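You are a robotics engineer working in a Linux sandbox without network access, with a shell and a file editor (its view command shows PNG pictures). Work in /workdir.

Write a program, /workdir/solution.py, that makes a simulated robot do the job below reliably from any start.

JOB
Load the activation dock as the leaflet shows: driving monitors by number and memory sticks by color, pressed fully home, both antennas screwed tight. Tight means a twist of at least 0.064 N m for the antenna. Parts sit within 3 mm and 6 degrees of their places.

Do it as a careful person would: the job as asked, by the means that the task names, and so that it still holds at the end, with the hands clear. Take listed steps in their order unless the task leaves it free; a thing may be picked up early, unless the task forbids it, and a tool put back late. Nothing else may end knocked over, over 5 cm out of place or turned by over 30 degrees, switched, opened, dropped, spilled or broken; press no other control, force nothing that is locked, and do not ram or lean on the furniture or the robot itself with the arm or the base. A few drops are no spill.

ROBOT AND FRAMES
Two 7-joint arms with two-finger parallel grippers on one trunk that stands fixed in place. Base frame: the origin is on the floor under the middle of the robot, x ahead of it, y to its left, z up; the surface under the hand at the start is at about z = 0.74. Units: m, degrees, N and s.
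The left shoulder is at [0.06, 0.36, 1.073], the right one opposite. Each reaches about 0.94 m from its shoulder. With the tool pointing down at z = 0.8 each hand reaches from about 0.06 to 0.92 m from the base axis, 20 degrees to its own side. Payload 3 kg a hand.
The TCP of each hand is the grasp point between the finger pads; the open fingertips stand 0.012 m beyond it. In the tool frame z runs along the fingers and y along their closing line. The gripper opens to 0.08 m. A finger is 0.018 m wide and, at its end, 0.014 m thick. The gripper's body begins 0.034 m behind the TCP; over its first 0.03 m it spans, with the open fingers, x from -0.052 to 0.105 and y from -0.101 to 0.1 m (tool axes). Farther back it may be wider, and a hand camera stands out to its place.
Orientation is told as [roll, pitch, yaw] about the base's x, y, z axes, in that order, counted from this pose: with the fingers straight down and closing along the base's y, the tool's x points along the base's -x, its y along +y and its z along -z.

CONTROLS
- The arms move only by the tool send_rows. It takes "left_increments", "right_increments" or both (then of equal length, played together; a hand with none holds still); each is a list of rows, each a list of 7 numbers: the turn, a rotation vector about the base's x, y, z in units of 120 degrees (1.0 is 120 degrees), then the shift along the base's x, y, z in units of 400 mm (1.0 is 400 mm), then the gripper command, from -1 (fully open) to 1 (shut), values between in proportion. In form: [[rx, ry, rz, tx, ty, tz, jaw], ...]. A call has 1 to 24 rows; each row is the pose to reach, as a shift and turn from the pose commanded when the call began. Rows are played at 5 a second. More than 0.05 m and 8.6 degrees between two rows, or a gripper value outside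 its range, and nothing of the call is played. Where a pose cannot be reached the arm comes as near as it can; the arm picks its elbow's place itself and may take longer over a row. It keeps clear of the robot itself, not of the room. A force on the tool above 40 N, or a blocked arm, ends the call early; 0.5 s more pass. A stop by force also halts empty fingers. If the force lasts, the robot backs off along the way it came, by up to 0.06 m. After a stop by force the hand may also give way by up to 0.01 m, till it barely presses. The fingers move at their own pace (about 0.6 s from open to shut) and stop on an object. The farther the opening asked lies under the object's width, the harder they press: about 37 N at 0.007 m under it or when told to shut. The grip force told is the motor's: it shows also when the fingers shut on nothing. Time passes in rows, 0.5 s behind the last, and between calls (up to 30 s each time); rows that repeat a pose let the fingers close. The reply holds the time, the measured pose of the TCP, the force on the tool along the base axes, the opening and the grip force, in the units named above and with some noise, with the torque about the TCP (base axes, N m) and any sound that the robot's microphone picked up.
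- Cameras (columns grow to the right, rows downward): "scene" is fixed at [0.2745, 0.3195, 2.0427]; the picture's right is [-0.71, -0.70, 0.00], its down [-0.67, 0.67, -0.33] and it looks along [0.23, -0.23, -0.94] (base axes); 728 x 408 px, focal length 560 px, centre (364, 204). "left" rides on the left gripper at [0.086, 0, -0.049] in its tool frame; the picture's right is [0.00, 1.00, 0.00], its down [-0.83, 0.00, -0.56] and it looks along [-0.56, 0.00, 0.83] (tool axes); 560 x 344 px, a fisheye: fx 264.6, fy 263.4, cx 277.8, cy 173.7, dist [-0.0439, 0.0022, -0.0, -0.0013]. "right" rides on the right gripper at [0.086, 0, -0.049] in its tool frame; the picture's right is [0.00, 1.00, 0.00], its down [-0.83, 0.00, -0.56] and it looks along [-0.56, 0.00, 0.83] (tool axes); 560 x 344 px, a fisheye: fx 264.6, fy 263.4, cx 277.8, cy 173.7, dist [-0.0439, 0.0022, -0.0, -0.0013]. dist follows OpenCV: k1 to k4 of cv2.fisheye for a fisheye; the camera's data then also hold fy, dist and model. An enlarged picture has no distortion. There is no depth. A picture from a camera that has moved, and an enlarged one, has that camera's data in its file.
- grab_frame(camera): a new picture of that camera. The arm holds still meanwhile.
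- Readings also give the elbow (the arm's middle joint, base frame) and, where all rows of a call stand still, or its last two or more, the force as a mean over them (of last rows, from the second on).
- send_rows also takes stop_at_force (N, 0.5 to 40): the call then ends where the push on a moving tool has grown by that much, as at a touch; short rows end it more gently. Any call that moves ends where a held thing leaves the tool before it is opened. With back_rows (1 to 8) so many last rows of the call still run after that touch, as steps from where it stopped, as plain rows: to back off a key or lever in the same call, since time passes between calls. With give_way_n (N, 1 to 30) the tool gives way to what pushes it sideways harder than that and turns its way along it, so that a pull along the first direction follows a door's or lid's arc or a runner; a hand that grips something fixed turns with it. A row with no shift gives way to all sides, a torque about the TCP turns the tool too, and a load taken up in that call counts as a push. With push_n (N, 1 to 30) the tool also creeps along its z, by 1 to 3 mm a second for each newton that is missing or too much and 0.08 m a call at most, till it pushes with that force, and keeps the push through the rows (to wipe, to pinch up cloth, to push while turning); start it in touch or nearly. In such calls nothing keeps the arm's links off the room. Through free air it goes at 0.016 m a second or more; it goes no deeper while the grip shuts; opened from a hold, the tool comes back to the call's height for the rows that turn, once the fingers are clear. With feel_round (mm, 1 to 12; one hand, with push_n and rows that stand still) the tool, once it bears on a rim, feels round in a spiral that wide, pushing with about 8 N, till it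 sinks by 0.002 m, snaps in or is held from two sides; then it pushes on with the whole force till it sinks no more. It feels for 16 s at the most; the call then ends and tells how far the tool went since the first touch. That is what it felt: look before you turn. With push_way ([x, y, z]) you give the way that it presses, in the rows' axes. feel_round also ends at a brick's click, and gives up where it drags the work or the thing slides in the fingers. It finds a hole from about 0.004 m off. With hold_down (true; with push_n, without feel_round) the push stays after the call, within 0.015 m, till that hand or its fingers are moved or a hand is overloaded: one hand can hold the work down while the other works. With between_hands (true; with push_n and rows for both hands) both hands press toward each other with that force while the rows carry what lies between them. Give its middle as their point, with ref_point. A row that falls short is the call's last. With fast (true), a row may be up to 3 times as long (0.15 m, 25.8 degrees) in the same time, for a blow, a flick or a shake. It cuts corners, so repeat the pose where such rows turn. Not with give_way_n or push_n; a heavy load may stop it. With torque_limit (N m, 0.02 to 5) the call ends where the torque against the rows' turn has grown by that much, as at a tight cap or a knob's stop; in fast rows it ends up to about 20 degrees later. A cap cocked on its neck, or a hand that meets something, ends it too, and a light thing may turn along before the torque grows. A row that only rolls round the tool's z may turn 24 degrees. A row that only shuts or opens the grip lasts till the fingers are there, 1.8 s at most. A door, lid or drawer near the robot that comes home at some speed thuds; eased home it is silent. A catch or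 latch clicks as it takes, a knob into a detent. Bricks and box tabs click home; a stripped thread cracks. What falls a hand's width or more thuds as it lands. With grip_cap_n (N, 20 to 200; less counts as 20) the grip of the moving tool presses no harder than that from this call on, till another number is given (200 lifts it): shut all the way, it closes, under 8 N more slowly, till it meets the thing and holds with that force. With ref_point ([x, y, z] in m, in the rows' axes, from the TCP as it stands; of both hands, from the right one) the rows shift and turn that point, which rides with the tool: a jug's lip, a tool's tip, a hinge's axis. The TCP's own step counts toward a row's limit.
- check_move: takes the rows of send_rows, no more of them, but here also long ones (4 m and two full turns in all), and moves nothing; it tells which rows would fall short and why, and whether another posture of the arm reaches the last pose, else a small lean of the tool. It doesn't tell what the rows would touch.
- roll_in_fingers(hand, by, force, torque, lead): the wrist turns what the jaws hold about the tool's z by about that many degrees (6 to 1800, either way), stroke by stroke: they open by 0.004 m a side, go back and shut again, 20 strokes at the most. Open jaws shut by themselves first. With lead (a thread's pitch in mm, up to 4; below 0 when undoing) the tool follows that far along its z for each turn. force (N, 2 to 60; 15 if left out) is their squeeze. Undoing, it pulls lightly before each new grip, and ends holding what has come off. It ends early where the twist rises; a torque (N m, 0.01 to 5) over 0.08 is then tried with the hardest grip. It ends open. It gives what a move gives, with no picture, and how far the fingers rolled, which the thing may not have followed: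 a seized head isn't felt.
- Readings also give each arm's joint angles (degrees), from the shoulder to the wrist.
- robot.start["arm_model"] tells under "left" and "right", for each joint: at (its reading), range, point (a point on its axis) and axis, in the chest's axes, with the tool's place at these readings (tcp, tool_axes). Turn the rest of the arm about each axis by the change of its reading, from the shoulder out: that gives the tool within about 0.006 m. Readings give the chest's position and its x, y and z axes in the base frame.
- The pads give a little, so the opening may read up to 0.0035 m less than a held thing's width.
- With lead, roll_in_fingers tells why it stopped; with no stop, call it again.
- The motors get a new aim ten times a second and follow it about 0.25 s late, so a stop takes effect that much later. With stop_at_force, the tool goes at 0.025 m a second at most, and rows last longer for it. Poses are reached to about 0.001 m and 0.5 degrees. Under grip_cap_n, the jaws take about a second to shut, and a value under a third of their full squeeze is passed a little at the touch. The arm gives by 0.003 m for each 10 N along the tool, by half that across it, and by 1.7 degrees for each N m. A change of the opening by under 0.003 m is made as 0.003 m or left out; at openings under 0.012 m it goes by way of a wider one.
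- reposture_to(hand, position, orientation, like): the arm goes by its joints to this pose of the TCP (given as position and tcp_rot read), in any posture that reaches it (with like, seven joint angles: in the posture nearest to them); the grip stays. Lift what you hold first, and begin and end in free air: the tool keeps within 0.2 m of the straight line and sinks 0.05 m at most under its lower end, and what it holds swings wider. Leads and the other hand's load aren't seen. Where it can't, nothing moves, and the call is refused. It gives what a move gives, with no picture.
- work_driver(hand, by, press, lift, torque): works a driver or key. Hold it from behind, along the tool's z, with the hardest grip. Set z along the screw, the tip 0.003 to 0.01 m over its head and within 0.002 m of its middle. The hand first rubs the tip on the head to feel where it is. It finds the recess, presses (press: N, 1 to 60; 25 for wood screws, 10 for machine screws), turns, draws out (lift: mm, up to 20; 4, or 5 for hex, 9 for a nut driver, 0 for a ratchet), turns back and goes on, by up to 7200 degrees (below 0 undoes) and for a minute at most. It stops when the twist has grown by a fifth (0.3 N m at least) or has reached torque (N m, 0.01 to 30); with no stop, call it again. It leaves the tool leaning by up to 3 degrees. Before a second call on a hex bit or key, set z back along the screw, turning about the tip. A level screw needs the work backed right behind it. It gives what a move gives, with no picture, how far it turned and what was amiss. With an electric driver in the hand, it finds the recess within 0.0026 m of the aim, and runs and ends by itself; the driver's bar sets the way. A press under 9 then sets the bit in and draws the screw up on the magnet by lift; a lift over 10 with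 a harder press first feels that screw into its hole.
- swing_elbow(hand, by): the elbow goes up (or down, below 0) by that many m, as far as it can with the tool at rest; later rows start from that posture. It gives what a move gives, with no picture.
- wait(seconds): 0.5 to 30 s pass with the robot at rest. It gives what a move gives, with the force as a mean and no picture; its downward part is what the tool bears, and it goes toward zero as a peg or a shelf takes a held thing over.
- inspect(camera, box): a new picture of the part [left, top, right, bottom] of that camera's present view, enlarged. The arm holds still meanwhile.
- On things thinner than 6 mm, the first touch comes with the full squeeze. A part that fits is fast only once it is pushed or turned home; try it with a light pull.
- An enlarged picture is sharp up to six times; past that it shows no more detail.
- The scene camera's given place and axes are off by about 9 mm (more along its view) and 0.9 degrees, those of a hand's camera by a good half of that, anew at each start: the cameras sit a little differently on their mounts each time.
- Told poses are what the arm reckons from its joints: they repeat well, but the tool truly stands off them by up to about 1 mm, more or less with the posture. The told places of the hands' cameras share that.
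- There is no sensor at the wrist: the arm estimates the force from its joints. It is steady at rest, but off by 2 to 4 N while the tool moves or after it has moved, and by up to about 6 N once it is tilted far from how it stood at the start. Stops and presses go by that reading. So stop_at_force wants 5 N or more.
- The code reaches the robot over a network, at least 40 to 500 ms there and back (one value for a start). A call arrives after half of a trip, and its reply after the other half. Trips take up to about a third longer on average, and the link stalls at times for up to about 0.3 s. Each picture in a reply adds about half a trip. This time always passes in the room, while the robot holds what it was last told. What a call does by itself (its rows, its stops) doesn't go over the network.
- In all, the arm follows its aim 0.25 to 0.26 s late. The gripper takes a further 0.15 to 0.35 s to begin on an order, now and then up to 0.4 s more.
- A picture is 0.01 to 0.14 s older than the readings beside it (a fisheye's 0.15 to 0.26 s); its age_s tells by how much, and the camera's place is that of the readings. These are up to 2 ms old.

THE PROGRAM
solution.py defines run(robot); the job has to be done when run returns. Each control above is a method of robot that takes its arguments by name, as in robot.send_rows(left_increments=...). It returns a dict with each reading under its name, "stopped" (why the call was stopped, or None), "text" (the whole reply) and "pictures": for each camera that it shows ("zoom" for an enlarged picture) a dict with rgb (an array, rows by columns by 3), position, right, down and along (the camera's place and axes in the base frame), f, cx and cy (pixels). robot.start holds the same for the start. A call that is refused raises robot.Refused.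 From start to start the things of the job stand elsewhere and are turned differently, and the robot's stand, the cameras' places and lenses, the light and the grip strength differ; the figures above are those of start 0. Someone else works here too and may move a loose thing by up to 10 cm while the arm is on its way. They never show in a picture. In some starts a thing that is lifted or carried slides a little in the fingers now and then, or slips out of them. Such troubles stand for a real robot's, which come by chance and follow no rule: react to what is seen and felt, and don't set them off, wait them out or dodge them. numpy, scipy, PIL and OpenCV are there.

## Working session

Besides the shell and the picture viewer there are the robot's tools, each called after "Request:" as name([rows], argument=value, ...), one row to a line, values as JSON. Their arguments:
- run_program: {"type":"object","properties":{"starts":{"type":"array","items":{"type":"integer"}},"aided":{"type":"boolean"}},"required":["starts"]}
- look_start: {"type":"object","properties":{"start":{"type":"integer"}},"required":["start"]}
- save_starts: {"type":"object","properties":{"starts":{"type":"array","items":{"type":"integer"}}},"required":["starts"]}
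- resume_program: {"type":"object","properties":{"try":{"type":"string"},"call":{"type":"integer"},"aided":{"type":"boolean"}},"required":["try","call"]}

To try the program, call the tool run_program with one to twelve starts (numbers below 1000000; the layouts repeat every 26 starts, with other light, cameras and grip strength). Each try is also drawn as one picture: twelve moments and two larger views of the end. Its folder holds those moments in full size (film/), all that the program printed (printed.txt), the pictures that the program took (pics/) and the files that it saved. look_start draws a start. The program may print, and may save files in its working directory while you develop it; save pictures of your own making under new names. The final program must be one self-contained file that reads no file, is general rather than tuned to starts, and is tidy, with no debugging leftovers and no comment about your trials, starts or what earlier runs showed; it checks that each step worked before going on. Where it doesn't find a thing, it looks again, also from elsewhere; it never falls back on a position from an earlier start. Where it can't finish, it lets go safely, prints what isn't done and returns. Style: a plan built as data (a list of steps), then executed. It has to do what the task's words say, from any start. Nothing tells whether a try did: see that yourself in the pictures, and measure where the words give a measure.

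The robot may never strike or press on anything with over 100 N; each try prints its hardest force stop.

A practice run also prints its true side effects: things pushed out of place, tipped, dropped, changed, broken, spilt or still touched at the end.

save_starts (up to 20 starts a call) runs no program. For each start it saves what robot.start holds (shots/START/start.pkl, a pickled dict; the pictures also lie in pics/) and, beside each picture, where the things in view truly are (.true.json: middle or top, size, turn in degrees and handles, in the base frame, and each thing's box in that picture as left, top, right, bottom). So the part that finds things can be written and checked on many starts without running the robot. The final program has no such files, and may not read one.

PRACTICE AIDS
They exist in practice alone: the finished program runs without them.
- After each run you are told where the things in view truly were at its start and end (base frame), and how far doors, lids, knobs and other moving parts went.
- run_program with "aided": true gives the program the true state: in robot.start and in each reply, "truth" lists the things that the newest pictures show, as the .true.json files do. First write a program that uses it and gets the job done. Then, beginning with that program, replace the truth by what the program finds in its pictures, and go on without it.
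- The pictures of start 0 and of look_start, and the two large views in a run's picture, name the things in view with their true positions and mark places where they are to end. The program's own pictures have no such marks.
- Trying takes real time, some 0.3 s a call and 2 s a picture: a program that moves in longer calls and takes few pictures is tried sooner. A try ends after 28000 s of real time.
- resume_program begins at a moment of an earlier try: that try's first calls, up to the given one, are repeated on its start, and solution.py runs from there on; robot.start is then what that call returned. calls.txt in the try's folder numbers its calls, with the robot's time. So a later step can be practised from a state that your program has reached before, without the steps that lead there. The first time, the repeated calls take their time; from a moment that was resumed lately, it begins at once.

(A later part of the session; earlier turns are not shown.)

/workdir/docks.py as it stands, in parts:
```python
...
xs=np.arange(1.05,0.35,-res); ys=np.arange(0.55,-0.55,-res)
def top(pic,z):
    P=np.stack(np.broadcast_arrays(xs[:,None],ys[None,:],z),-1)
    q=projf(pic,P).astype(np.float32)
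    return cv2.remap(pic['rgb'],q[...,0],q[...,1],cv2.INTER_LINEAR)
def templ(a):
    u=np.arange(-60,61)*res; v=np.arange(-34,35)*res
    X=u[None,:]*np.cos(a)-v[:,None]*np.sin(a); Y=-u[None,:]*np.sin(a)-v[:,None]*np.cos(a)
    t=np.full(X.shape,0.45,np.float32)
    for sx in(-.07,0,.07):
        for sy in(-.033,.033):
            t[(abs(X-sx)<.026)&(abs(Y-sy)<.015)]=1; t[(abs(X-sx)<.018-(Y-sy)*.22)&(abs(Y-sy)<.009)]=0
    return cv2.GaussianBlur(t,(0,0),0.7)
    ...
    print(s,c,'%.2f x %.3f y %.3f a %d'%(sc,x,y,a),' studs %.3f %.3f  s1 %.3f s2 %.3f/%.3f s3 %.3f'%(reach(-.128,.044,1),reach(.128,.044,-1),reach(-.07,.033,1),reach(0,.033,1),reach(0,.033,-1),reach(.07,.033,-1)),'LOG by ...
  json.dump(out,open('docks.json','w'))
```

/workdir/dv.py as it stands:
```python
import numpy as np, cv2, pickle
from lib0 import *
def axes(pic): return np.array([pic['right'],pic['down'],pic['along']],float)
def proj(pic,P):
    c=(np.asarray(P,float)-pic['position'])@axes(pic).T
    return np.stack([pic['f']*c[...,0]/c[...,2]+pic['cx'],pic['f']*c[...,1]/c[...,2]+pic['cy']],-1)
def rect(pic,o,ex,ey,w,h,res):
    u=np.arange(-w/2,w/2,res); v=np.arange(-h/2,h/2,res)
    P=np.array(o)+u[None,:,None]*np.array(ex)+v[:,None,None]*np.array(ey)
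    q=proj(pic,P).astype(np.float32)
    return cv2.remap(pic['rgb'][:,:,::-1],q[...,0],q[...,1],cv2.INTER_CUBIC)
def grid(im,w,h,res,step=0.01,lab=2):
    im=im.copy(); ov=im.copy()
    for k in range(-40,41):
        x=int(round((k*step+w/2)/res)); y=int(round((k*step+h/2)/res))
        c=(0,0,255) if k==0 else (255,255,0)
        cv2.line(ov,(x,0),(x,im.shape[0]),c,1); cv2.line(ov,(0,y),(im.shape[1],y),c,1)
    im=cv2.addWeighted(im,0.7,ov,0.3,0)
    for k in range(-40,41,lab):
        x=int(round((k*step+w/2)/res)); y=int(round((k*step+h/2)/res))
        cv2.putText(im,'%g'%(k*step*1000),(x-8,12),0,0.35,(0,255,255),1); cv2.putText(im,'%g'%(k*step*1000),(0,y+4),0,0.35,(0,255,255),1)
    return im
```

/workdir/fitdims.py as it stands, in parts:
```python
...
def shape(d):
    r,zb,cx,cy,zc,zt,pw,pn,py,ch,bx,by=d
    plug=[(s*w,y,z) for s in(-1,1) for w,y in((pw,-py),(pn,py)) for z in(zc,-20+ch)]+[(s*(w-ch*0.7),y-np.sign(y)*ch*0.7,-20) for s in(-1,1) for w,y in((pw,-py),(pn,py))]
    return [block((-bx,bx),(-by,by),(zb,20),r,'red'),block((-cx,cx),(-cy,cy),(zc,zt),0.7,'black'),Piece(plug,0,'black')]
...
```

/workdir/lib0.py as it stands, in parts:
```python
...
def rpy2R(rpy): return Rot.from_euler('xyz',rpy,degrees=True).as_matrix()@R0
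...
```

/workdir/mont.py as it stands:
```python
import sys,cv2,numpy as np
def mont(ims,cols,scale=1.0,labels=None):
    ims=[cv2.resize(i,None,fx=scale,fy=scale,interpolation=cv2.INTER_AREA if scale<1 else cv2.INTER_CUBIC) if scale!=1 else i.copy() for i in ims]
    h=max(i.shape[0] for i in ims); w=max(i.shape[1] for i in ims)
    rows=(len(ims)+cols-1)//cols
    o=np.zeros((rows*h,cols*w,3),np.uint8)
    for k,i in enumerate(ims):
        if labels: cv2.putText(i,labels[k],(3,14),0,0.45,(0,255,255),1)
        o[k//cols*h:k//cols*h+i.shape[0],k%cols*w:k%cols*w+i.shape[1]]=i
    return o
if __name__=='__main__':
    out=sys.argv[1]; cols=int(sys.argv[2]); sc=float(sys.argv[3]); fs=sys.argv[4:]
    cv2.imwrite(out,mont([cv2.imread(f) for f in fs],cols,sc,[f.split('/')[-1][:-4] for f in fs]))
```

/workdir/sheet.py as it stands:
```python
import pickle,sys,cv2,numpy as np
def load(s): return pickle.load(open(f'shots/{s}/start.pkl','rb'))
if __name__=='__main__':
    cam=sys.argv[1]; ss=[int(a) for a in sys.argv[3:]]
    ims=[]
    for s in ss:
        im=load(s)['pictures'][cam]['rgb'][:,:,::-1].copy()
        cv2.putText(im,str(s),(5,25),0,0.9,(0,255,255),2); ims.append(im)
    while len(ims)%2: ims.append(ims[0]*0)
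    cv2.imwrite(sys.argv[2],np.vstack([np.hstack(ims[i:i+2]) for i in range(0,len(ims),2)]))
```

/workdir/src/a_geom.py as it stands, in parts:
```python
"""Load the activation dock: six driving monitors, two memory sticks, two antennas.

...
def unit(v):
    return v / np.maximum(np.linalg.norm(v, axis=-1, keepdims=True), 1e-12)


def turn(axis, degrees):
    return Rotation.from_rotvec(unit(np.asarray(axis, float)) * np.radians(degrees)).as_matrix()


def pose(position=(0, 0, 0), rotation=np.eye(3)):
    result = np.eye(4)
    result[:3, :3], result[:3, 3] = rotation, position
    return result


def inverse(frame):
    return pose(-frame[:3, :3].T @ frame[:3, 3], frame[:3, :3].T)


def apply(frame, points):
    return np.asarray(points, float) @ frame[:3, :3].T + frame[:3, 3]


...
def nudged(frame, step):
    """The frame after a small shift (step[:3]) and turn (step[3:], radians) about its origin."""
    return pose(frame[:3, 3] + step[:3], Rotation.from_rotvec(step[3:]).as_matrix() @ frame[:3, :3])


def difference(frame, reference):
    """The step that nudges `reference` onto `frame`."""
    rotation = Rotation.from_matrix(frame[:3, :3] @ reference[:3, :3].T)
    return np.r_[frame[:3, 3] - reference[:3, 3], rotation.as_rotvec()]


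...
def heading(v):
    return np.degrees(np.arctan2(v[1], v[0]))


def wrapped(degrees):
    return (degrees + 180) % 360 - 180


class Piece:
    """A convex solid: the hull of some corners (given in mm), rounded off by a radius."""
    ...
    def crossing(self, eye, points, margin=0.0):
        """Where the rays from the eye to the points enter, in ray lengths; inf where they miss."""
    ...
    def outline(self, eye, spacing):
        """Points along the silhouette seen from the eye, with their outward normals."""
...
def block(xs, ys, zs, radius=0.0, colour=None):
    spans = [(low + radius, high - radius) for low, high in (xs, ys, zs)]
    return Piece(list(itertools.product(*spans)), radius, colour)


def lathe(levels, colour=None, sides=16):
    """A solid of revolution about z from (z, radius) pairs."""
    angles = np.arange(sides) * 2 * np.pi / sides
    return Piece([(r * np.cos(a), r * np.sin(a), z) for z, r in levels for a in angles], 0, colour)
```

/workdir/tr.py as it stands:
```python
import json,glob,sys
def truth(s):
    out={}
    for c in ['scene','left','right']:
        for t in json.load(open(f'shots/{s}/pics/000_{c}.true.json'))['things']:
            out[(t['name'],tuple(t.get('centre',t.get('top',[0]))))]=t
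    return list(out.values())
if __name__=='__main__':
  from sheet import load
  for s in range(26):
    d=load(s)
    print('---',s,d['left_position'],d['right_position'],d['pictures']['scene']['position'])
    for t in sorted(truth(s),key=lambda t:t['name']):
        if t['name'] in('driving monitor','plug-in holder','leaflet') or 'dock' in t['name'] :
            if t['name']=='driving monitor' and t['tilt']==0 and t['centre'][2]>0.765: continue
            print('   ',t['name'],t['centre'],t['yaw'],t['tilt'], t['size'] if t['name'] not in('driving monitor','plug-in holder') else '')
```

View /workdir/v/a.png

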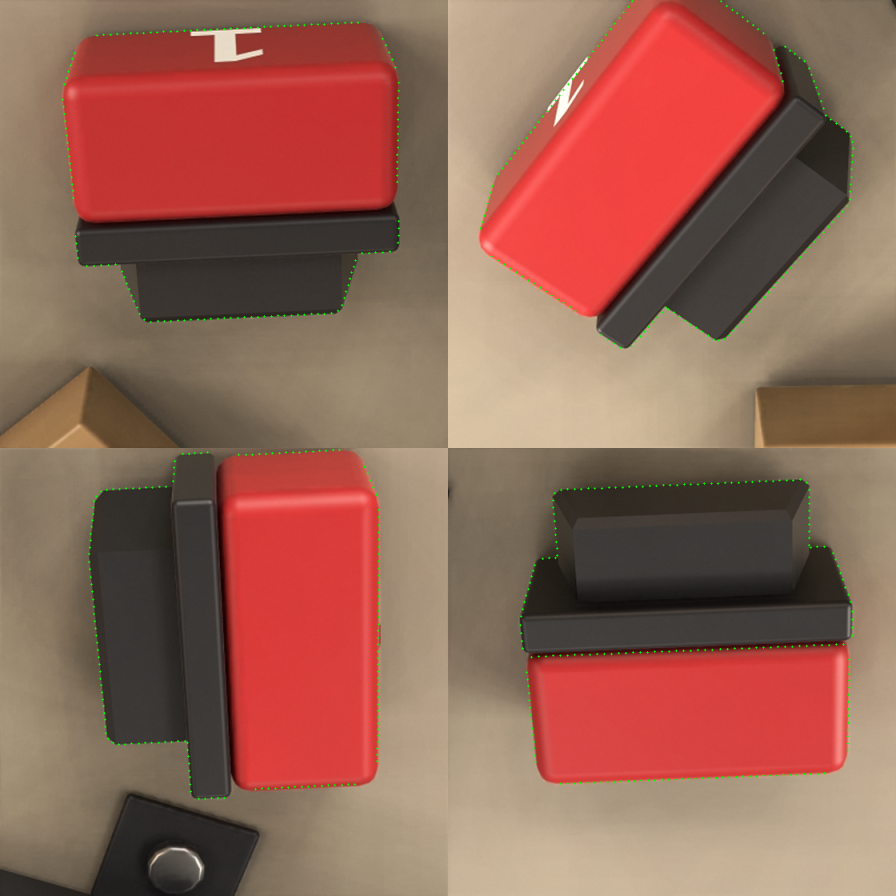

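```bash
cd /workdir; python3 - <<'E'
from dv import *
from sheet import load
for s in range(0,26,3):
    d=load(s)
    for h in('left','right'):
        p=d['pictures'][h]; R=rpy2R(d[h+'_tcp_rot'])
        print(s,h,np.round(R.T@(p['position']-d[h+'_position']),4),np.round(R.T@p['along'],4),np.round(R.T@p['right'],4),p['f'],p['fy'],p['cx'],p['cy'],p['dist'],p['rgb'].shape,d[h+'_tcp_rot'])
for l in pickle.load(open('runs/007_start5/log.pkl','rb')):
    r=l['rd']; p=l['pic']; R=rpy2R(r['left_tcp_rot'])
    print(l['box'],r['left_tcp_rot'],np.round(p['position']-r['left_position']-R@[0.0861,0,-0.0493],4),np.round(R.T@p['along'],4),np.round(R.T@p['right'],4),p['f'],p['cx'],p['cy'],r['left_width'])
import json
print(open('runs/004_start3/pics/007_left.json').read(),open('runs/004_start3/pics/008_zoom.json').read())
E
```

```text
0 left [ 0.0865  0.0004 -0.0493] [-5.619e-01  6.000e-04  8.272e-01] [ 1.e-03  1.e+00 -1.e-04] 264.6 263.4 277.8 173.7 [-0.0439  0.0022 -0.     -0.0013] (344, 560, 3) [0.0, 0.0, 0.0]
0 right [ 0.0859 -0.0005 -0.0495] [-5.620e-01  8.000e-04  8.272e-01] [ 2.e-04  1.e+00 -8.e-04] 264.6 263.4 277.8 173.7 [-0.0439  0.0022 -0.     -0.0013] (344, 560, 3) [0.0, -0.1, 0.0]
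3 left [ 0.0863  0.0005 -0.0492] [-5.627e-01 -3.000e-04  8.267e-01] [0.001  1.     0.0011] 264.6 263.4 277.8 173.7 [-0.0439  0.0022 -0.     -0.0013] (344, 560, 3) [0.0, 0.0, 0.0]
3 right [ 0.0858 -0.0004 -0.0492] [-5.628e-01  2.000e-04  8.266e-01] [0.0021 1.     0.0013] 264.6 263.4 277.8 173.7 [-0.0439  0.0022 -0.     -0.0013] (344, 560, 3) [0.1, 0.0, -0.1]
6 left [ 0.0865  0.0002 -0.0494] [-0.5617  0.      0.8275] [1.1e-03 1.0e+00 7.0e-04] 264.6 263.4 277.8 173.7 [-0.0439  0.0022 -0.     -0.0013] (344, 560, 3) [0.0, -0.1, 0.0]
6 right [ 0.0853 -0.0001 -0.0494] [-5.619e-01 -6.000e-04  8.273e-01] [1.e-04 1.e+00 7.e-04] 264.6 263.4 277.8 173.7 [-0.0439  0.0022 -0.     -0.0013] (344, 560, 3) [0.0, 0.0, 0.1]
9 left [ 0.0855  0.0005 -0.0495] [-5.626e-01  8.000e-04  8.268e-01] [ 2.e-04  1.e+00 -7.e-04] 264.6 263.4 277.8 173.7 [-0.0439  0.0022 -0.     -0.0013] (344, 560, 3) [0.0, 0.0, -0.1]
9 right [ 0.0863 -0.0003 -0.0496] [-5.631e-01  2.000e-04  8.264e-01] [-3.e-04  1.e+00 -3.e-04] 264.6 263.4 277.8 173.7 [-0.0439  0.0022 -0.     -0.0013] (344, 560, 3) [0.0, 0.0, 0.0]
12 left [ 0.0868  0.0001 -0.0492] [-0.5637  0.0016  0.826 ] [ 0.0012  1.     -0.0011] 264.6 263.4 277.8 173.7 [-0.0439  0.0022 -0.     -0.0013] (344, 560, 3) [0.0, 0.0, 0.0]
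12 right [ 0.0854 -0.0002 -0.0495] [-0.5629  0.0013  0.8264] [ 1.9e-03  1.0e+00 -2.0e-04] 264.6 263.4 277.8 173.7 [-0.0439  0.0022 -0.     -0.0013] (344, 560, 3) [0.0, 0.0, 0.0]
15 left [ 0.0851  0.0005 -0.048 ] [-0.5626  0.0012  0.8268] [-5.0e-04  1.0e+00 -1.7e-03] 264.6 263.4 277.8 173.7 [-0.0439  0.0022 -0.     -0.0013] (344, 560, 3) [0.0, -0.1, -0.2]
15 right [ 0.0859  0.     -0.0491] [-5.633e-01 -1.000e-04  8.262e-01] [-1.1e-03  1.0e+00 -6.0e-04] 264.6 263.4 277.8 173.7 [-0.0439  0.0022 -0.     -0.0013] (344, 560, 3) [0.0, 0.0, 0.0]
18 left [ 0.0868 -0.0004 -0.0495] [-5.627e-01 -2.000e-04  8.267e-01] [-5.e-04  1.e+00 -1.e-04] 264.6 263.4 277.8 173.7 [-0.0439  0.0022 -0.     -0.0013] (344, 560, 3) [0.0, 0.0, 0.0]
18 right [ 0.0855  0.     -0.0494] [-5.620e-01  4.000e-04  8.272e-01] [9.e-04 1.e+00 2.e-04] 264.6 263.4 277.8 173.7 [-0.0439  0.0022 -0.     -0.0013] (344, 560, 3) [0.0, 0.0, 0.0]
21 left [ 0.0865  0.0005 -0.0492] [-5.619e-01 -2.000e-04  8.272e-01] [0.0012 1.     0.0011] 264.6 263.4 277.8 173.7 [-0.0439  0.0022 -0.     -0.0013] (344, 560, 3) [0.1, 0.1, 0.0]
21 right [ 0.0856 -0.0005 -0.0494] [-5.618e-01  5.000e-04  8.272e-01] [1.4e-03 1.0e+00 3.0e-04] 264.6 263.4 277.8 173.7 [-0.0439  0.0022 -0.     -0.0013] (344, 560, 3) [0.0, 0.0, 0.0]
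24 left [ 0.086   0.0006 -0.0486] [-5.624e-01 -2.000e-04  8.269e-01] [-1.e-03  1.e+00 -4.e-04] 264.6 263.4 277.8 173.7 [-0.0439  0.0022 -0.     -0.0013] (344, 560, 3) [0.0, 0.0, 0.0]
24 right [ 0.0861  0.     -0.0493] [-0.5632 -0.0009  0.8262] [-9.e-04  1.e+00  3.e-04] 264.6 263.4 277.8 173.7 [-0.0439  0.0022 -0.     -0.0013] (344, 560, 3) [0.0, 0.1, 0.0]
[143, 39, 413, 309] [0.2, 24.9, 0.2] [ 0.0002  0.0008 -0.0001] [-5.629e-01 -4.000e-04  8.265e-01] [-4.e-04  1.e+00  1.e-04] 431.9 279.3 279.0 0.0801
[143, 39, 413, 309] [-0.1, 0.1, -0.2] [0.0005 0.0007 0.0005] [-5.628e-01 -5.000e-04  8.266e-01] [-0.0011  1.     -0.    ] 431.9 279.3 279.0 0.0801
[143, 39, 413, 309] [-0.1, 10.1, -59.9] [ 0.0004  0.0003 -0.    ] [-5.628e-01  8.000e-04  8.266e-01] [ 4.e-04  1.e+00 -8.e-04] 431.9 279.3 279.0 0.0801
[143, 39, 413, 309] [0.0, 14.8, -119.9] [0.0005 0.0006 0.0002] [-5.613e-01  7.000e-04  8.276e-01] [-9.0e-04  1.0e+00 -1.5e-03] 431.9 279.3 279.0 0.0801
[143, 39, 413, 309] [0.3, 20.1, 179.8] [0.0005 0.0008 0.0002] [-5.619e-01 -4.000e-04  8.272e-01] [-2.e-04  1.e+00  4.e-04] 431.9 279.3 279.0 0.0801
[143, 39, 413, 309] [-0.2, 30.0, -90.0] [0.0005 0.0008 0.0001] [-0.5625  0.0015  0.8268] [ 4.0e-04  1.0e+00 -1.6e-03] 431.9 279.3 279.0 0.0801
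[143, 39, 413, 309] [0.1, 9.9, 59.9] [0.0002 0.0006 0.0001] [-0.5624 -0.0013  0.8269] [0.     0.9999 0.0015] 431.9 279.3 279.0 0.0801
[232, 128, 324, 220] [0.0, 28.0, 0.0] [ 0.0001  0.0008 -0.0002] [-0.5631 -0.0009  0.8264] [0.    1.    0.001] 1566.0 278.6 277.8 0.0801
[232, 128, 324, 220] [-0.2, 5.3, -169.8] [0.0005 0.0007 0.0001] [-5.618e-01 -3.000e-04  8.273e-01] [-6.0000e-04  1.0001e+00 -0.0000e+00] 1566.0 278.6 277.8 0.0801
[232, 128, 324, 220] [-0.1, 27.7, 0.0] [0.0002 0.0006 0.0001] [-5.626e-01 -2.000e-04  8.267e-01] [-4.e-04  1.e+00 -1.e-04] 1566.0 278.6 277.8 0.0801
[232, 128, 324, 220] [0.1, 5.0, -170.1] [0.0005 0.0006 0.0001] [-5.617e-01 -3.000e-04  8.274e-01] [-2.000e-04  9.999e-01  3.000e-04] 1566.0 278.6 277.8 0.0801
[232, 128, 324, 220] [0.1, 27.9, -0.2] [0.0002 0.0008 0.0002] [-5.636e-01  1.000e-04  8.261e-01] [-0.0011  1.     -0.001 ] 1566.0 278.6 277.8 0.0801
[232, 128, 324, 220] [-0.1, 5.4, -169.8] [0.0005 0.0005 0.0003] [-5.620e-01 -7.000e-04  8.271e-01] [-1.4e-03  1.0e+00 -1.0e-04] 1566.0 278.6 277.8 0.0801
[143, 74, 413, 344] [0.1, -0.1, -0.2] [ 0.0003  0.0006 -0.0003] [-5.636e-01 -5.000e-04  8.261e-01] [1.e-04 1.e+00 5.e-04] 397.2 279.3 191.8 0.0801
[208, 204, 348, 344] [0.1, -0.1, -0.2] [0.0006 0.0008 0.0001] [-5.637e-01 -5.000e-04  8.260e-01] [-1.e-04  1.e+00  4.e-04] 815.1 279.0 -94.4 0.0399
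[208, 204, 348, 344] [-0.4, -0.1, 0.3] [0.0004 0.0005 0.0002] [-5.624e-01 -4.000e-04  8.268e-01] [2.e-04 1.e+00 5.e-04] 815.1 279.0 -94.4 0.0201
[208, 204, 348, 344] [0.1, 0.2, -0.2] [ 0.0003  0.0008 -0.    ] [-5.639e-01 -1.000e-04  8.258e-01] [-0.e+00  1.e+00  1.e-04] 815.1 279.0 -94.4 0.0
{"position": [0.5736, 0.0308, 0.9293], "right": [0.0003, 1.0, -0.0054], "down": [0.8259, 0.0027, 0.5638], "along": [0.5638, -0.0047, -0.8259], "f": 264.6, "cx": 277.8, "cy": 173.7, "fy": 263.4, "dist": [-0.0439, 0.0022, -0.0, -0.0013], "model": "fisheye", "age_s": 0.211} {"position": [0.5738, 0.0309, 0.9293], "right": [0.0001, 1.0, -0.0053], "down": [0.8256, 0.0029, 0.5643], "along": [0.5643, -0.0045, -0.8256], "f": 624.0, "cx": 272.7, "cy": 435.3, "age_s": 0.19}
```

```bash
cd /workdir; cat > cols.py <<'E'
from docks import *
from tr import truth
D=json.load(open('docks.json'))
rows=[]
for s in range(26):
    d=load(s); x,y,a=D[str(s)]
    for c in('scene','left','right'):
        pic=d['pictures'][c]; im=top(pic,0.776); g=(im.mean(2)+np.random.randn(*im.shape[:2])*3).astype(np.float32)
        t=templ(np.radians(a)); m=cv2.matchTemplate(g,t,cv2.TM_CCOEFF_NORMED); i,j=np.unravel_index(m.argmax(),m.shape)
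        if m[i,j]<0.75: continue
        patch=im[i:i+t.shape[0],j:j+t.shape[1]].astype(float); w=np.percentile(patch[t>0.9],70,axis=0); gray=np.median(patch[abs(t-.45)<.02],axis=0)
        tab=np.median(im[i+85:i+130,j:j+120].reshape(-1,3),axis=0)
        sh=np.array([xs[i+34]-x,ys[j+60]-y,0])
        print(s,c,w.round(),(gray/w).round(2),(tab/w).round(2)) if s<8 else 0
        for th in json.load(open(f'shots/{s}/pics/000_{c}.true.json'))['things']:
            if th['name'] in('driving monitor','memory stick','plug-in holder') and 'box' in th:
                l,tp,r,b=th['box']; v=pic['rgb'][max(tp,0):b,max(l,0):r].reshape(-1,3).astype(float)/w
                if len(v)<100: continue
                ch=v.max(1)-v.min(1)
                k=ch>np.percentile(ch,85) if th['name']!='plug-in holder' else (ch>np.percentile(ch,55))&(ch<np.percentile(ch,80))
                rows.append((th['name'][0],np.median(v[k],axis=0)))
im=np.full((700,1000,3),128,np.uint8)
for n,v in rows:
    h,sat,val=cv2.cvtColor(v.astype(np.float32)[None,None],cv2.COLOR_RGB2HSV)[0,0]
    p=(int((h+30)%360*2.7),int(690-sat*680)); col=tuple(int(c) for c in np.clip(v[::-1]*200,0,255))
    cv2.circle(im,p,4,col,-1 if n!='p' else 1)
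for h in range(0,360,20): cv2.putText(im,str(h),(int((h+30)%360*2.7)-8,695),0,0.4,(0,0,0))
for k in range(1,10): cv2.putText(im,'.%d'%k,(0,int(690-k*68)),0,0.4,(0,0,0))
cv2.imwrite('v/a.png',im)
E
python3 cols.py
```

```text
0 left [198. 163. 141.] [0.55 0.55 0.57] [0.78 0.71 0.6 ]
1 scene [167. 172. 171.] [0.51 0.53 0.56] [0.77 0.71 0.62]
1 left [168. 164. 158.] [0.56 0.57 0.59] [0.81 0.74 0.65]
2 left [231. 219. 208.] [0.58 0.59 0.61] [0.82 0.75 0.65]
3 scene [184. 187. 186.] [0.5  0.52 0.54] [0.77 0.72 0.63]
3 left [191. 185. 177.] [0.54 0.56 0.58] [0.83 0.76 0.65]
3 right [203. 198. 191.] [0.63 0.64 0.65] [0.88 0.82 0.73]
4 left [132. 134. 128.] [0.5  0.52 0.55] [0.77 0.69 0.59]
4 right [158. 163. 157.] [0.6  0.63 0.65] [0.83 0.75 0.65]
5 scene [186. 183. 181.] [0.53 0.55 0.57] [0.79 0.74 0.64]
5 left [156. 155. 153.] [0.56 0.57 0.6 ] [0.82 0.76 0.66]
5 right [163. 158. 153.] [0.64 0.64 0.66] [0.85 0.79 0.69]
6 left [168. 170. 168.] [0.53 0.55 0.58] [0.8  0.74 0.64]
6 right [158. 161. 161.] [0.56 0.58 0.6 ] [0.82 0.75 0.66]
7 scene [206. 209. 202.] [0.52 0.55 0.56] [0.75 0.69 0.61]
7 left [196. 196. 189.] [0.56 0.58 0.6 ] [0.79 0.72 0.63]
7 right [215. 210. 198.] [0.63 0.63 0.64] [0.78 0.72 0.64]
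```

View /workdir/v/a.png

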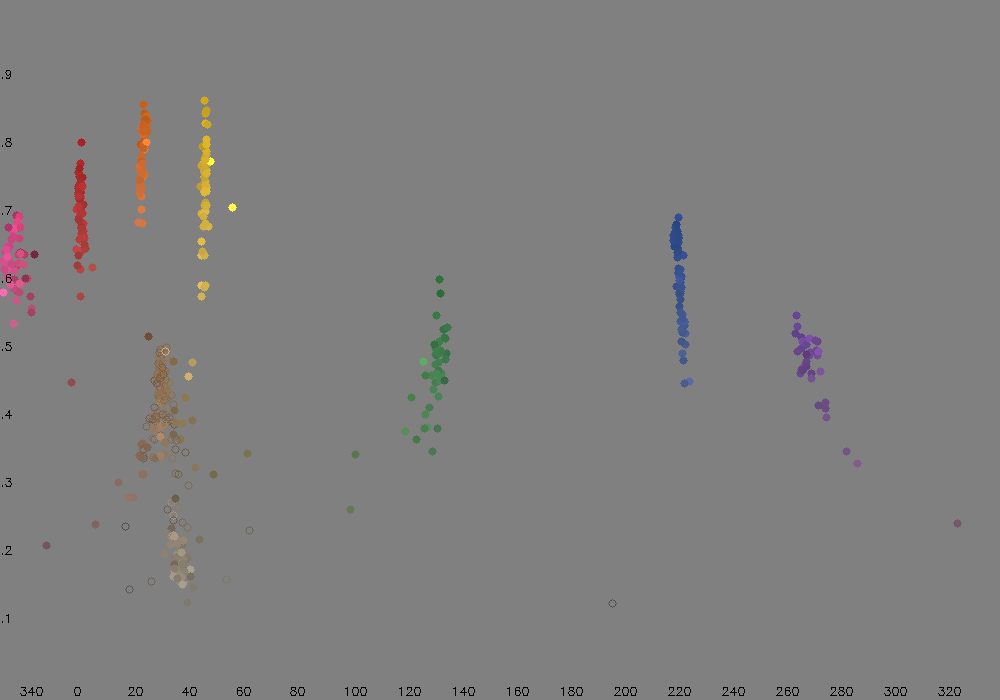

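```bash
cd /workdir; cat > src/b_model.py <<'E'


# ---------------------------------------------------------------- the things

TABLE = 0.74
DOCK_HEIGHT = 0.036
HOLDER_HEIGHT = 0.020
PLUG_DEPTH = 0.012

# Hue (degrees) and least saturation of each colour, after balancing on the dock's white.
COLOURS = {"red": (0, 0.42), "orange": (22, 0.60), "yellow": (47, 0.42), "green": (131, 0.22),
           "blue": (220, 0.28), "purple": (268, 0.24), "pink": (334, 0.36), "wood": (30, 0.29)}


def obd_plug():
    corners = [(side * (half - inset), y - np.sign(y) * inset, z) for side in (-1, 1)
               for half, y in ((19, -8), (15, 8)) for z, inset in ((-8, 0), (-18.7, 0), (-20, 0.9))]
    return Piece(corners, 0, "black")


def monitor_shape(colour):
    """x along its length, y towards the narrow side of the plug, z up."""
    return [block((-23, 23), (-12, 12), (-2, 20), 3, colour),
            block((-23, 23), (-12, 12), (-8, -2), 0.7, "black"), obd_plug()]


def stick_shape(colour):
    return [block((-9.5, 9.5), (-4.5, 4.5), (-13, 25), 2, colour),
            block((-6, 6), (-2.25, 2.25), (-25, -13))]


def antenna_shape():
    return [lathe([(-21, 6.5), (9, 6.5), (29, 4.5), (31, 3)], "black"), lathe([(-31, 5), (-21, 5)])]


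HOLDER_SHAPE = [block((-53, 53), (-90, 90), (-10, 10), 0, "wood")]

# The dock's origin is on its top face, amid the sockets; x runs right and y back.
SOCKETS = {1: (-70, 33), 2: (0, 33), 3: (70, 33), 4: (-70, -33), 5: (0, -33), 6: (70, -33)}
PORTS = {"purple": (-128, -33), "pink": (128, -33)}
STUDS = {"left": (-128, 44), "right": (128, 44)}
DOCK_SHAPE = [block((-150, 150), (-72, 68), (-36, 0))]
DOCK_SHAPE += [block((x - 12, x + 12), ys, (-36, -30))
               for x in (-112, 112) for ys in ((-96, -72), (68, 92))]
DOCK_SHAPE += [block((x - 5, x + 5), (y - 5, y + 5), (0, 12)) for x, y in STUDS.values()]


def rectangle(x, y, half_x, half_y):
    return [(x - half_x, y - half_y), (x + half_x, y - half_y),
            (x + half_x, y + half_y), (x - half_x, y + half_y)]


def dock_marks():
    """The dock's printed frames and its openings: (corners anticlockwise in mm, colour)."""
    marks = []
    for x, y in SOCKETS.values():
        marks.append((rectangle(x, y, 26, 15), "white"))
        marks.append(([(x - 20.3, y - 9), (x + 20.3, y - 9), (x + 15.8, y + 9), (x - 15.8, y + 9)],
                      "black"))
    for colour, (x, y) in PORTS.items():
        marks.append((rectangle(x, y, 13, 9), colour))
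    return marks


DOCK_MARKS = dock_marks()
E
cat > src/c_vision.py <<'E'


# ---------------------------------------------------------------- pictures

# The told place of a hand camera in the tool frame (x right, y down, z along the view).
CAMERA = pose((0.086, 0, -0.0493), turn(Y, -34.23) @ turn(Z, 90))


def ramp(value, low, high):
    return np.clip((value - low) / (high - low), 0, 1)


def likeness(rgb, colour):
    """From 0 to 1, how well white-balanced pixels match a named colour."""
    shape = rgb.shape[:-1]
    hsv = cv2.cvtColor(np.ascontiguousarray(rgb, np.float32).reshape(-1, 1, 3), cv2.COLOR_RGB2HSV)
    hue, saturation, value = (hsv[:, 0, channel].reshape(shape) for channel in range(3))
    if colour == "black":
        return ramp(value, 0.62, 0.22)
    if colour == "white":
        return ramp(rgb.min(axis=-1), 0.40, 1.0) * ramp(saturation, 0.30, 0.10)
    wanted, least = COLOURS[colour]
    slack = 11 if wanted < 60 else 16
    match = ramp(np.abs(wrapped(hue - wanted)), slack + 5, slack - 5) * ramp(value, 0.10, 0.22)
    match *= ramp(saturation, least - 0.12, least + 0.12)
    return match * ramp(saturation, 0.68, 0.56) if colour == "wood" else match


class View:
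    """A white-balanced picture and the camera that took it."""

    def __init__(self, picture, white=180.0, mount=np.eye(4)):
        self.lens = picture
        axes = np.array([picture["right"], picture["down"], picture["along"]], float).T
        self.told = pose(picture["position"], Rotation.from_matrix(axes).as_matrix())
        self.tool = self.told @ inverse(CAMERA)
        self.raw = cv2.GaussianBlur(picture["rgb"].astype(np.float32), (0, 0), 0.8)
        self.adjust(white, mount)

    def adjust(self, white, mount):
        self.image = self.raw / np.float32(white)
        self.camera = self.told @ mount
        self.eye = self.camera[:3, 3]

    def pixels(self, points):
        return project(self.lens, apply(inverse(self.camera), points))

    def shows(self, points, border=2):
        height, width = self.image.shape[:2]
        pixels = self.pixels(points)
        return ((pixels >= border) & (pixels < (width - border, height - border))).all(axis=-1)

    def colours(self, points):
        """The colours seen towards an (m, n, 3) array of points."""
        pixels = self.pixels(points).astype(np.float32)
        return cv2.remap(self.image, pixels, None, cv2.INTER_LINEAR, borderMode=cv2.BORDER_REPLICATE)

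    def pixel_size(self, point):
        return np.linalg.norm(point - self.eye) / self.lens["f"]


def project(lens, local):
    """Pixels of points given in the camera's own frame."""
    if lens.get("model") == "fisheye":
        radius = np.maximum(np.hypot(local[..., 0], local[..., 1]), 1e-9)
        theta = np.arctan2(radius, local[..., 2])
        bent = theta * (1 + sum(k * np.minimum(theta, 1.3) ** (2 * i + 2)
                                for i, k in enumerate(lens["dist"])))
        flat = local[..., :2] * (bent / radius)[..., None]
    else:
        flat = local[..., :2] / np.maximum(local[..., 2:], 1e-3)
    return flat * (lens["f"], lens.get("fy", lens["f"])) + (lens["cx"], lens["cy"])


def plane_grid(frame, half_x, half_y, spacing):
    """Points of the frame's xy plane, laid out like a picture with x to the right and y up."""
    xs = np.arange(-round(half_x / spacing), round(half_x / spacing) + 1) * spacing
    ys = np.arange(round(half_y / spacing), -round(half_y / spacing) - 1, -1) * spacing
    return apply(frame, np.stack(np.broadcast_arrays(xs[None, :], ys[:, None], 0.0), axis=-1))


def hidden(eye, points, bodies, margin=0.0):
    """Which points lie behind one of the bodies, each a (pose, pieces) pair."""
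    mask = np.zeros(len(points), bool)
    for frame, pieces in bodies:
        back = inverse(frame)
        for piece in pieces:
            mask |= piece.crossing(apply(back, eye), apply(back, points), margin) < 1
    return mask


# ---------------------------------------------------------------- fitting shapes to edges

def silhouette(pieces, spacing=1.2 * MM):
    """An edge model: for an eye in the thing's frame, it yields (points, normals, colour)."""
    def edges(eye):
        for piece in pieces:
            if piece.colour is None:
                continue
            points, normals = piece.outline(eye, spacing)
            keep = np.ones(len(points), bool)
            for other in pieces:
                if other is not piece:
                    at = other.crossing(eye, points + 0.4 * MM * normals)
                    keep &= np.isinf(at) if other.colour == piece.colour else at > 1
            yield points[keep], normals[keep], piece.colour
    return edges


def printed(marks, spacing=2.5 * MM, corner=2 * MM):
    """An edge model of flat polygons in the thing's xy plane."""
    samples = {}
    for corners, colour in marks:
        corners = np.c_[np.array(corners, float) * MM, np.zeros(len(corners))]
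        for a, b in zip(corners, np.roll(corners, -1, axis=0)):
            length, way = np.linalg.norm(b - a), unit(b - a)
            along = np.linspace(corner, length - corner, max(2, int(length / spacing)))
            samples.setdefault(colour, []).extend((a + s * way, way) for s in along)
    samples = {colour: np.array(pairs) for colour, pairs in samples.items()}

    def edges(eye):
        for colour, pairs in samples.items():
            points, ways = pairs[:, 0], pairs[:, 1]
            yield points, unit(np.cross(ways, eye - points)), colour
    return edges


DOCK_EDGES = printed(DOCK_MARKS)


def measure_edges(view, model, frame, reach, bodies=()):
    """Looks across the model's edges for where each colour ends.

    Returns the points and normals, how far out the edge was seen, and how clearly.
    """
    found = [np.empty((0, 8))]
    for points, normals, colour in model(apply(inverse(frame), view.eye)):
        points, normals = apply(frame, points), normals @ frame[:3, :3].T
        keep = view.shows(points + reach * normals) & view.shows(points - reach * normals)
        keep &= ~hidden(view.eye, points, bodies, min(reach, 1.5 * MM))
        points, normals = points[keep], normals[keep]
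        if not len(points):
            continue
        step = max(0.7 * view.pixel_size(points.mean(axis=0)), reach / 20)
        count = int(np.ceil(reach / step)) + 4
        offsets = np.arange(-count, count + 1) * step
        strip = points[:, None] + offsets[None, :, None] * normals[:, None]
        aside = 1.5 * step * unit(np.cross(normals, points - view.eye))[:, None]
        profile = likeness(sum(view.colours(strip + k * aside) for k in (-1, 0, 1)) / 3, colour)
        drop = cv2.filter2D(profile.astype(np.float32), -1,
                            np.float32([[1, 2.2, 2, 0, -2, -2.2, -1]]) / 5.2)[:, 3:-3]
        offsets = offsets[3:-3]
        peak = 1 + (drop * (1 - 0.4 * (offsets / offsets[-1]) ** 2))[:, 1:-1].argmax(axis=1)
        before, at, after = (drop[np.arange(len(peak)), peak + k] for k in (-1, 0, 1))
        fine = np.clip(0.5 * (after - before) / np.maximum(2 * at - before - after, 1e-6), -1, 1)
        found.append(np.c_[points, normals, offsets[peak] + fine * step, ramp(at, 0.03, 0.18)])
    found = np.vstack(found)
    return found[:, :3], found[:, 3:6], found[:, 6], found[:, 7]


def robust_step(jacobian, offsets, weights, scale, stiffness, pull):
    """Least squares that shrugs off stray edges, with springs that pull the step towards `pull`."""
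    step = np.zeros(jacobian.shape[1])
    for softness in (4, 2, 1, 1, 1):
        trust = weights / (1 + ((jacobian @ step - offsets) / (softness * scale)) ** 2) ** 2
        normal = jacobian.T @ (jacobian * trust[:, None]) + stiffness
        step = np.linalg.solve(normal, jacobian.T @ (trust * offsets) + stiffness @ pull)
    return step


def springs(firmness, axes=np.eye(3)):
    """Stiffness against three shifts and three turns along the given axes.

    A firmness of 1 holds as one edge point would (for turns, one that is 20 mm out).
    """
    rotation = np.kron(np.eye(2), axes)
    return rotation @ np.diag(np.array(firmness) * np.repeat([1, 0.02 ** 2], 3)) @ rotation.T


FREE, FIXED = 0.02, 1e5
ON_A_LEVEL = springs([FREE, FREE, FIXED, FIXED, FIXED, FREE])
ANY_WAY = springs([FREE] * 6)


def fit(views, model, start, stiffness, reaches=(4, 2.5, 1.2, 0.7), bodies=lambda view: ()):
    """Fits a pose to the edges in the views; returns it and the share of edges that agree."""
    frame, agreement = start, 0.0
    for reach in np.array(reaches) * MM:
        measured = [measure_edges(view, model, frame, reach, bodies(view)) for view in views]
        points, normals, offsets, weights = (np.concatenate(part) for part in zip(*measured))
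        if len(points) < 10:
            return start, 0.0
        jacobian = np.c_[normals, np.cross(points - frame[:3, 3], normals)]
        step = robust_step(jacobian, offsets, weights, 0.3 * reach, stiffness,
                           difference(start, frame))
        frame = nudged(frame, step)
        agreement = np.mean(weights * (np.abs(jacobian @ step - offsets) < 0.5 * reach))
    return frame, agreement


# ---------------------------------------------------------------- the dock

def flat_pose(x, y, z, yaw):
    return pose((x, y, z), turn(Z, yaw))


def spot_dock(view):
    """The dock's rough pose, by matching its pattern of sockets; None if it is not in view."""
    spacing = 3 * MM
    grid = plane_grid(flat_pose(0.7, 0, TABLE + DOCK_HEIGHT, -90), 0.5, 0.35, spacing)
    grey = view.colours(grid).mean(axis=2)
    grey += 0.02 * (np.indices(grey.shape).sum(axis=0) % 2).astype(np.float32)
    pattern = np.full((441, 441), 0.5, np.float32)
    for corners, colour in DOCK_MARKS[:12]:
        cv2.fillConvexPoly(pattern, np.int32(np.round(np.array(corners) * (1, -1) + 220)),
                           float(colour == "white"))
    pattern = cv2.GaussianBlur(pattern, (0, 0), 2.5)
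    best, found = 0.6, None
    for yaw in range(-40, 41, 2):
        local = plane_grid(flat_pose(0, 0, 0, -yaw), 0.111, 0.066, spacing)[..., :2] / MM
        template = cv2.remap(pattern, np.float32(local * (1, -1) + 220), None, cv2.INTER_LINEAR)
        _, score, _, (column, row) = cv2.minMaxLoc(
            cv2.matchTemplate(grey, template, cv2.TM_CCOEFF_NORMED))
        if score > best:
            middle = grid[row + template.shape[0] // 2, column + template.shape[1] // 2]
            best, found = score, flat_pose(*middle, yaw - 90)
    return found


def dock_white(view, dock):
    """The raw colour of the white socket frames."""
    spots = [[(x + dx, y + dy, 0) for dx in (-18, -6, 6, 18) for dy in (-12, 12)]
             for x, y in SOCKETS.values()]
    pixels = view.pixels(apply(dock, np.array(spots) * MM)).astype(np.float32)
    return np.median(cv2.remap(view.raw, pixels, None, cv2.INTER_LINEAR).reshape(-1, 3), axis=0)


def calibrate(views, dock, white, bodies):
    """Finds the camera's true mount and the dock's pose together; also the share that agrees."""
    mount = np.eye(4)
    seen = [fit([view], DOCK_EDGES, dock, springs([FREE, FREE, 3, 300, 300, FREE]),
                (12, 8, 5, 3), bodies)[0] for view in views]
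    places = [inverse(view.camera) @ frame for view, frame in zip(views, seen)]
    stiffness = np.zeros((12, 12))
    stiffness[:6, :6] = springs([FREE, FREE, FREE, 1e3, 1e3, FREE])
    stiffness[6:, 6:] = springs([FREE] * 6)
    for reach in np.array([3, 2, 1.2, 1.2]) * MM:
        rows = []
        for view, place in zip(views, places):
            near = view.camera @ place if reach > 2.5 * MM else dock
            points, normals, offsets, weights = measure_edges(view, DOCK_EDGES, near, reach,
                                                              bodies(view))
            moved = apply(dock @ inverse(near), points)
            offsets = offsets + ((points - moved) * normals).sum(axis=1)
            axes = view.camera[:3, :3]
            rows.append(np.c_[normals, np.cross(moved - dock[:3, 3], normals), -normals @ axes,
                              -np.cross(moved - view.eye, normals) @ axes, offsets, weights])
        rows = np.vstack(rows)
        level = difference(flat_pose(*dock[:3, 3], heading(dock[:3, 0])), dock)
        step = robust_step(rows[:, :12], rows[:, 12], rows[:, 13],
                           (1.5 if reach > 2.5 * MM else 0.4) * reach, stiffness,
                           np.r_[level, np.zeros(6)])
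        dock, mount = nudged(dock, step[:6]), mount @ nudged(np.eye(4), step[6:])
        for view in views:
            view.adjust(white, mount)
    misfit = np.abs(rows[:, :12] @ step - rows[:, 12])
    return dock, mount, np.mean(rows[:, 13] * (misfit < 0.6 * MM))
E
cat > t1.py <<'E'
for f in('a_geom','b_model','c_vision'): exec(open(f'src/{f}.py').read())
import pickle,time
L=[l for l in pickle.load(open('runs/007_start5/log.pkl','rb')) if l['tag']=='dock']
V=[View(l['pic']) for l in L]
print(V[1].tool.round(4))
t=time.time(); d=spot_dock(V[0]); print(d.round(4),time.time()-t)
d,a=fit(V[:1],DOCK_EDGES,d,springs([FREE,FREE,3,300,300,FREE]),(6,3,2)); w=dock_white(V[0],d); print(w,a)
for sub in([0,1,2,3,4,5,6],[0,2,6],[0,3,6],[1,2,4,6],[0,1,5,6],[1,3,6]):
    U=[V[i] for i in sub]
    for v in U: v.adjust(w,np.eye(4))
    t=time.time(); D,m,a=calibrate(U,d,w,lambda v:())
    print(sub,(D[:3,3]*1000).round(2),round(heading(D[:3,0]),2),D[:2,2].round(4),(difference(m,np.eye(4))*1000).round(2),a,time.time()-t)
    if len(sub)==7:
        for v in U:
            f,a=fit([v],DOCK_EDGES,D,ANY_WAY,(1.5,1)); print('   ',(difference(f,D)*1000).round(2),a)
        for col in('white','black','purple'):
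          for c,_ in [m for m in DOCK_MARKS if m[1]==col][:1]:
            P,N,o,wt=[np.concatenate(p) for p in zip(*[measure_edges(v,printed([(c,col)]),D,0.0015) for v in U])]
            n=N@D[:3,:3]; k=np.round(np.degrees(np.arctan2(n[:,1],n[:,0]))/90)%4
            print(col,[round(1000*np.median(o[k==i]),2) for i in range(4)])
E
python3 t1.py
```

```text
[[-1.      0.0046 -0.0015  0.5406]
 [ 0.0046  1.     -0.0017  0.1004]
 [ 0.0015 -0.0017 -1.      0.9423]
 [ 0.      0.      0.      1.    ]]
[[ 0.     1.     0.     0.628]
 [-1.     0.     0.     0.096]
 [ 0.     0.     1.     0.776]
 [ 0.     0.     0.     1.   ]] 0.07428097724914551
[160.5101  159.38495 157.44736] 1.0
[0, 1, 2, 3, 4, 5, 6] [633.75  95.36 775.11] -89.94 [-0.0005 -0.0003] [-2.01  5.57 -0.2   4.71  5.13 -0.67] 0.875202922077922 0.3375363349914551
    [-0.1   0.12  0.12 -0.67 -3.21  0.6 ] 0.7670454545454546
    [-0.15 -0.02  0.37  0.28 -1.48  0.11] 0.7883522727272727
    [-0.18 -0.06  0.41  3.22 -3.07  0.97] 0.7230113636363636
    [-0.01  0.03  0.3   3.84 -1.84  0.21] 0.7897727272727273
    [ 0.05  0.1   0.16 -1.22  2.39 -0.05] 0.8267045454545454
    [-0.05 -0.15  0.18  1.42 -3.33  0.73] 0.7556818181818182
    [-0.28 -0.23  0.36 -0.85 -0.61 -0.44] 0.7088068181818182
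white [np.float64(0.21), np.float64(0.09), np.float64(0.08), np.float64(0.27)]
black [np.float64(-0.51), np.float64(-0.79), np.float64(-0.46), np.float64(-0.43)]
purple [np.float64(0.38), np.float64(0.39), np.float64(0.02), np.float64(0.31)]
[0, 2, 6] [633.75  95.71 774.8 ] -89.14 [-0.0004 -0.0004] [ -3.26   5.39   0.16   4.4    9.52 -14.04] 0.8423295454545454 0.1478254795074463
[0, 3, 6] [633.67  95.33 774.24] -90.0 [-0.0002 -0.0005] [-2.44  5.25  0.67  4.33  6.45  0.77] 0.8712121212121212 0.14670062065124512
[1, 2, 4, 6] [633.64  95.27 775.94] -90.06 [-0.0005 -0.0001] [-1.37  5.93 -0.89  4.88  2.94  0.82] 0.8508522727272727 0.19375181198120117
[0, 1, 5, 6] [633.69  95.28 775.32] -89.83 [-0.0004 -0.0003] [-2.68  5.52 -0.33  4.46  7.04 -2.1 ] 0.8558238636363636 0.19022297859191895
[1, 3, 6] [633.64  95.49 776.78] -89.52 [-0.0003 -0.0003] [-3.44  6.39 -1.58  4.99 10.19 -6.68] 0.8560606060606061 0.14294981956481934
```

```bash
cd /workdir; python3 - <<'E'
s=open('src/c_vision.py').read()
a=s.index('        profile = likeness(sum('); b=s.index('    found = np.vstack(found)')
s=s[:a]+'''        profile = sum(view.colours(strip + k * aside) for k in (-1, 0, 1)) / 3
        drop = cv2.filter2D(likeness(profile, colour).astype(np.float32), -1,
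                            np.float32([[1, 2.2, 2, 0, -2, -2.2, -1]]) / 5.2)
        peak = 4 + (drop * (1 - 0.4 * (offsets / offsets[-1]) ** 2))[:, 4:-4].argmax(axis=1)
        index = np.arange(len(peak))
        window = profile[index[:, None], peak[:, None] + np.arange(-4, 5)]
        contrast = unit(window[:, 0] - window[:, -1])
        slope = np.maximum(-(np.diff(window, axis=1) * contrast[:, None]).sum(axis=2), 1e-6) ** 2
        fine = slope @ np.arange(-3.5, 4) / slope.sum(axis=1)
        found.append(np.c_[points, normals, offsets[peak] + fine * step,
                           ramp(drop[index, peak], 0.03, 0.18)])
'''+s[b:]
open('src/c_vision.py','w').write(s)
E
python3 t1.py | tail -9
cat > t2.py <<'E'
for f in('a_geom','b_model','c_vision'): exec(open(f'src/{f}.py').read())
import pickle
from mont import mont
from dv import grid
L=pickle.load(open('runs/007_start5/log.pkl','rb'))
m=nudged(np.eye(4),np.array([-2.0,5.57,-0.2,4.71,5.13,-0.67])*MM)
o=[]
for l in [l for l in L if l['tag']=='fing']:
    v=View(l['pic'],160,m)
    f=v.tool@pose((0.009,0,0),np.array([Y,Z,X]).T); 
    g=plane_grid(f,0.07,0.025,0.0001)
    o.append(grid(np.clip(v.colours(g)*200,0,255).astype(np.uint8)[:,:,::-1],0.14,0.05,0.0001,0.005,1))
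cv2.imwrite('v/a.png',np.vstack([o[0],o[3]]))
E
python3 t2.py
```

```text
    [-0.2  -0.18  0.19 -2.45 -2.77 -0.78] 0.970374881120568
white [np.float64(0.22), np.float64(0.12), np.float64(0.12), np.float64(0.22)]
black [np.float64(-0.16), np.float64(-0.27), np.float64(-0.09), np.float64(-0.13)]
purple [np.float64(0.12), np.float64(0.11), np.float64(-0.11), np.float64(0.08)]
[0, 2, 6] [633.74  95.5  774.63] -89.54 [-0.0005  0.    ] [-2.95  5.35  0.05  4.28  8.18 -7.25] 0.9965078913620814 0.14876151084899902
[0, 3, 6] [633.68  95.28 773.96] -90.18 [-0.0002  0.0001] [-2.1   5.3   0.64  4.64  5.22  3.75] 0.9960554201917892 0.14844155311584473
[1, 2, 4, 6] [633.66  95.35 775.88] -89.98 [-0.0007  0.0004] [-1.73  5.68 -1.02  3.92  4.16 -0.3 ] 0.9955417321656238 0.19780182838439941
[0, 1, 5, 6] [633.7   95.37 775.21] -89.73 [-0.0007  0.    ] [-3.01  5.19 -0.43  3.29  8.24 -3.94] 0.9953950005464404 0.19594144821166992
[1, 3, 6] [633.68  95.66 776.79] -89.28 [-0.0003  0.0004] [ -3.95   6.48  -1.84   5.05  12.15 -10.49] 0.9939488718964364 0.14674687385559082
```

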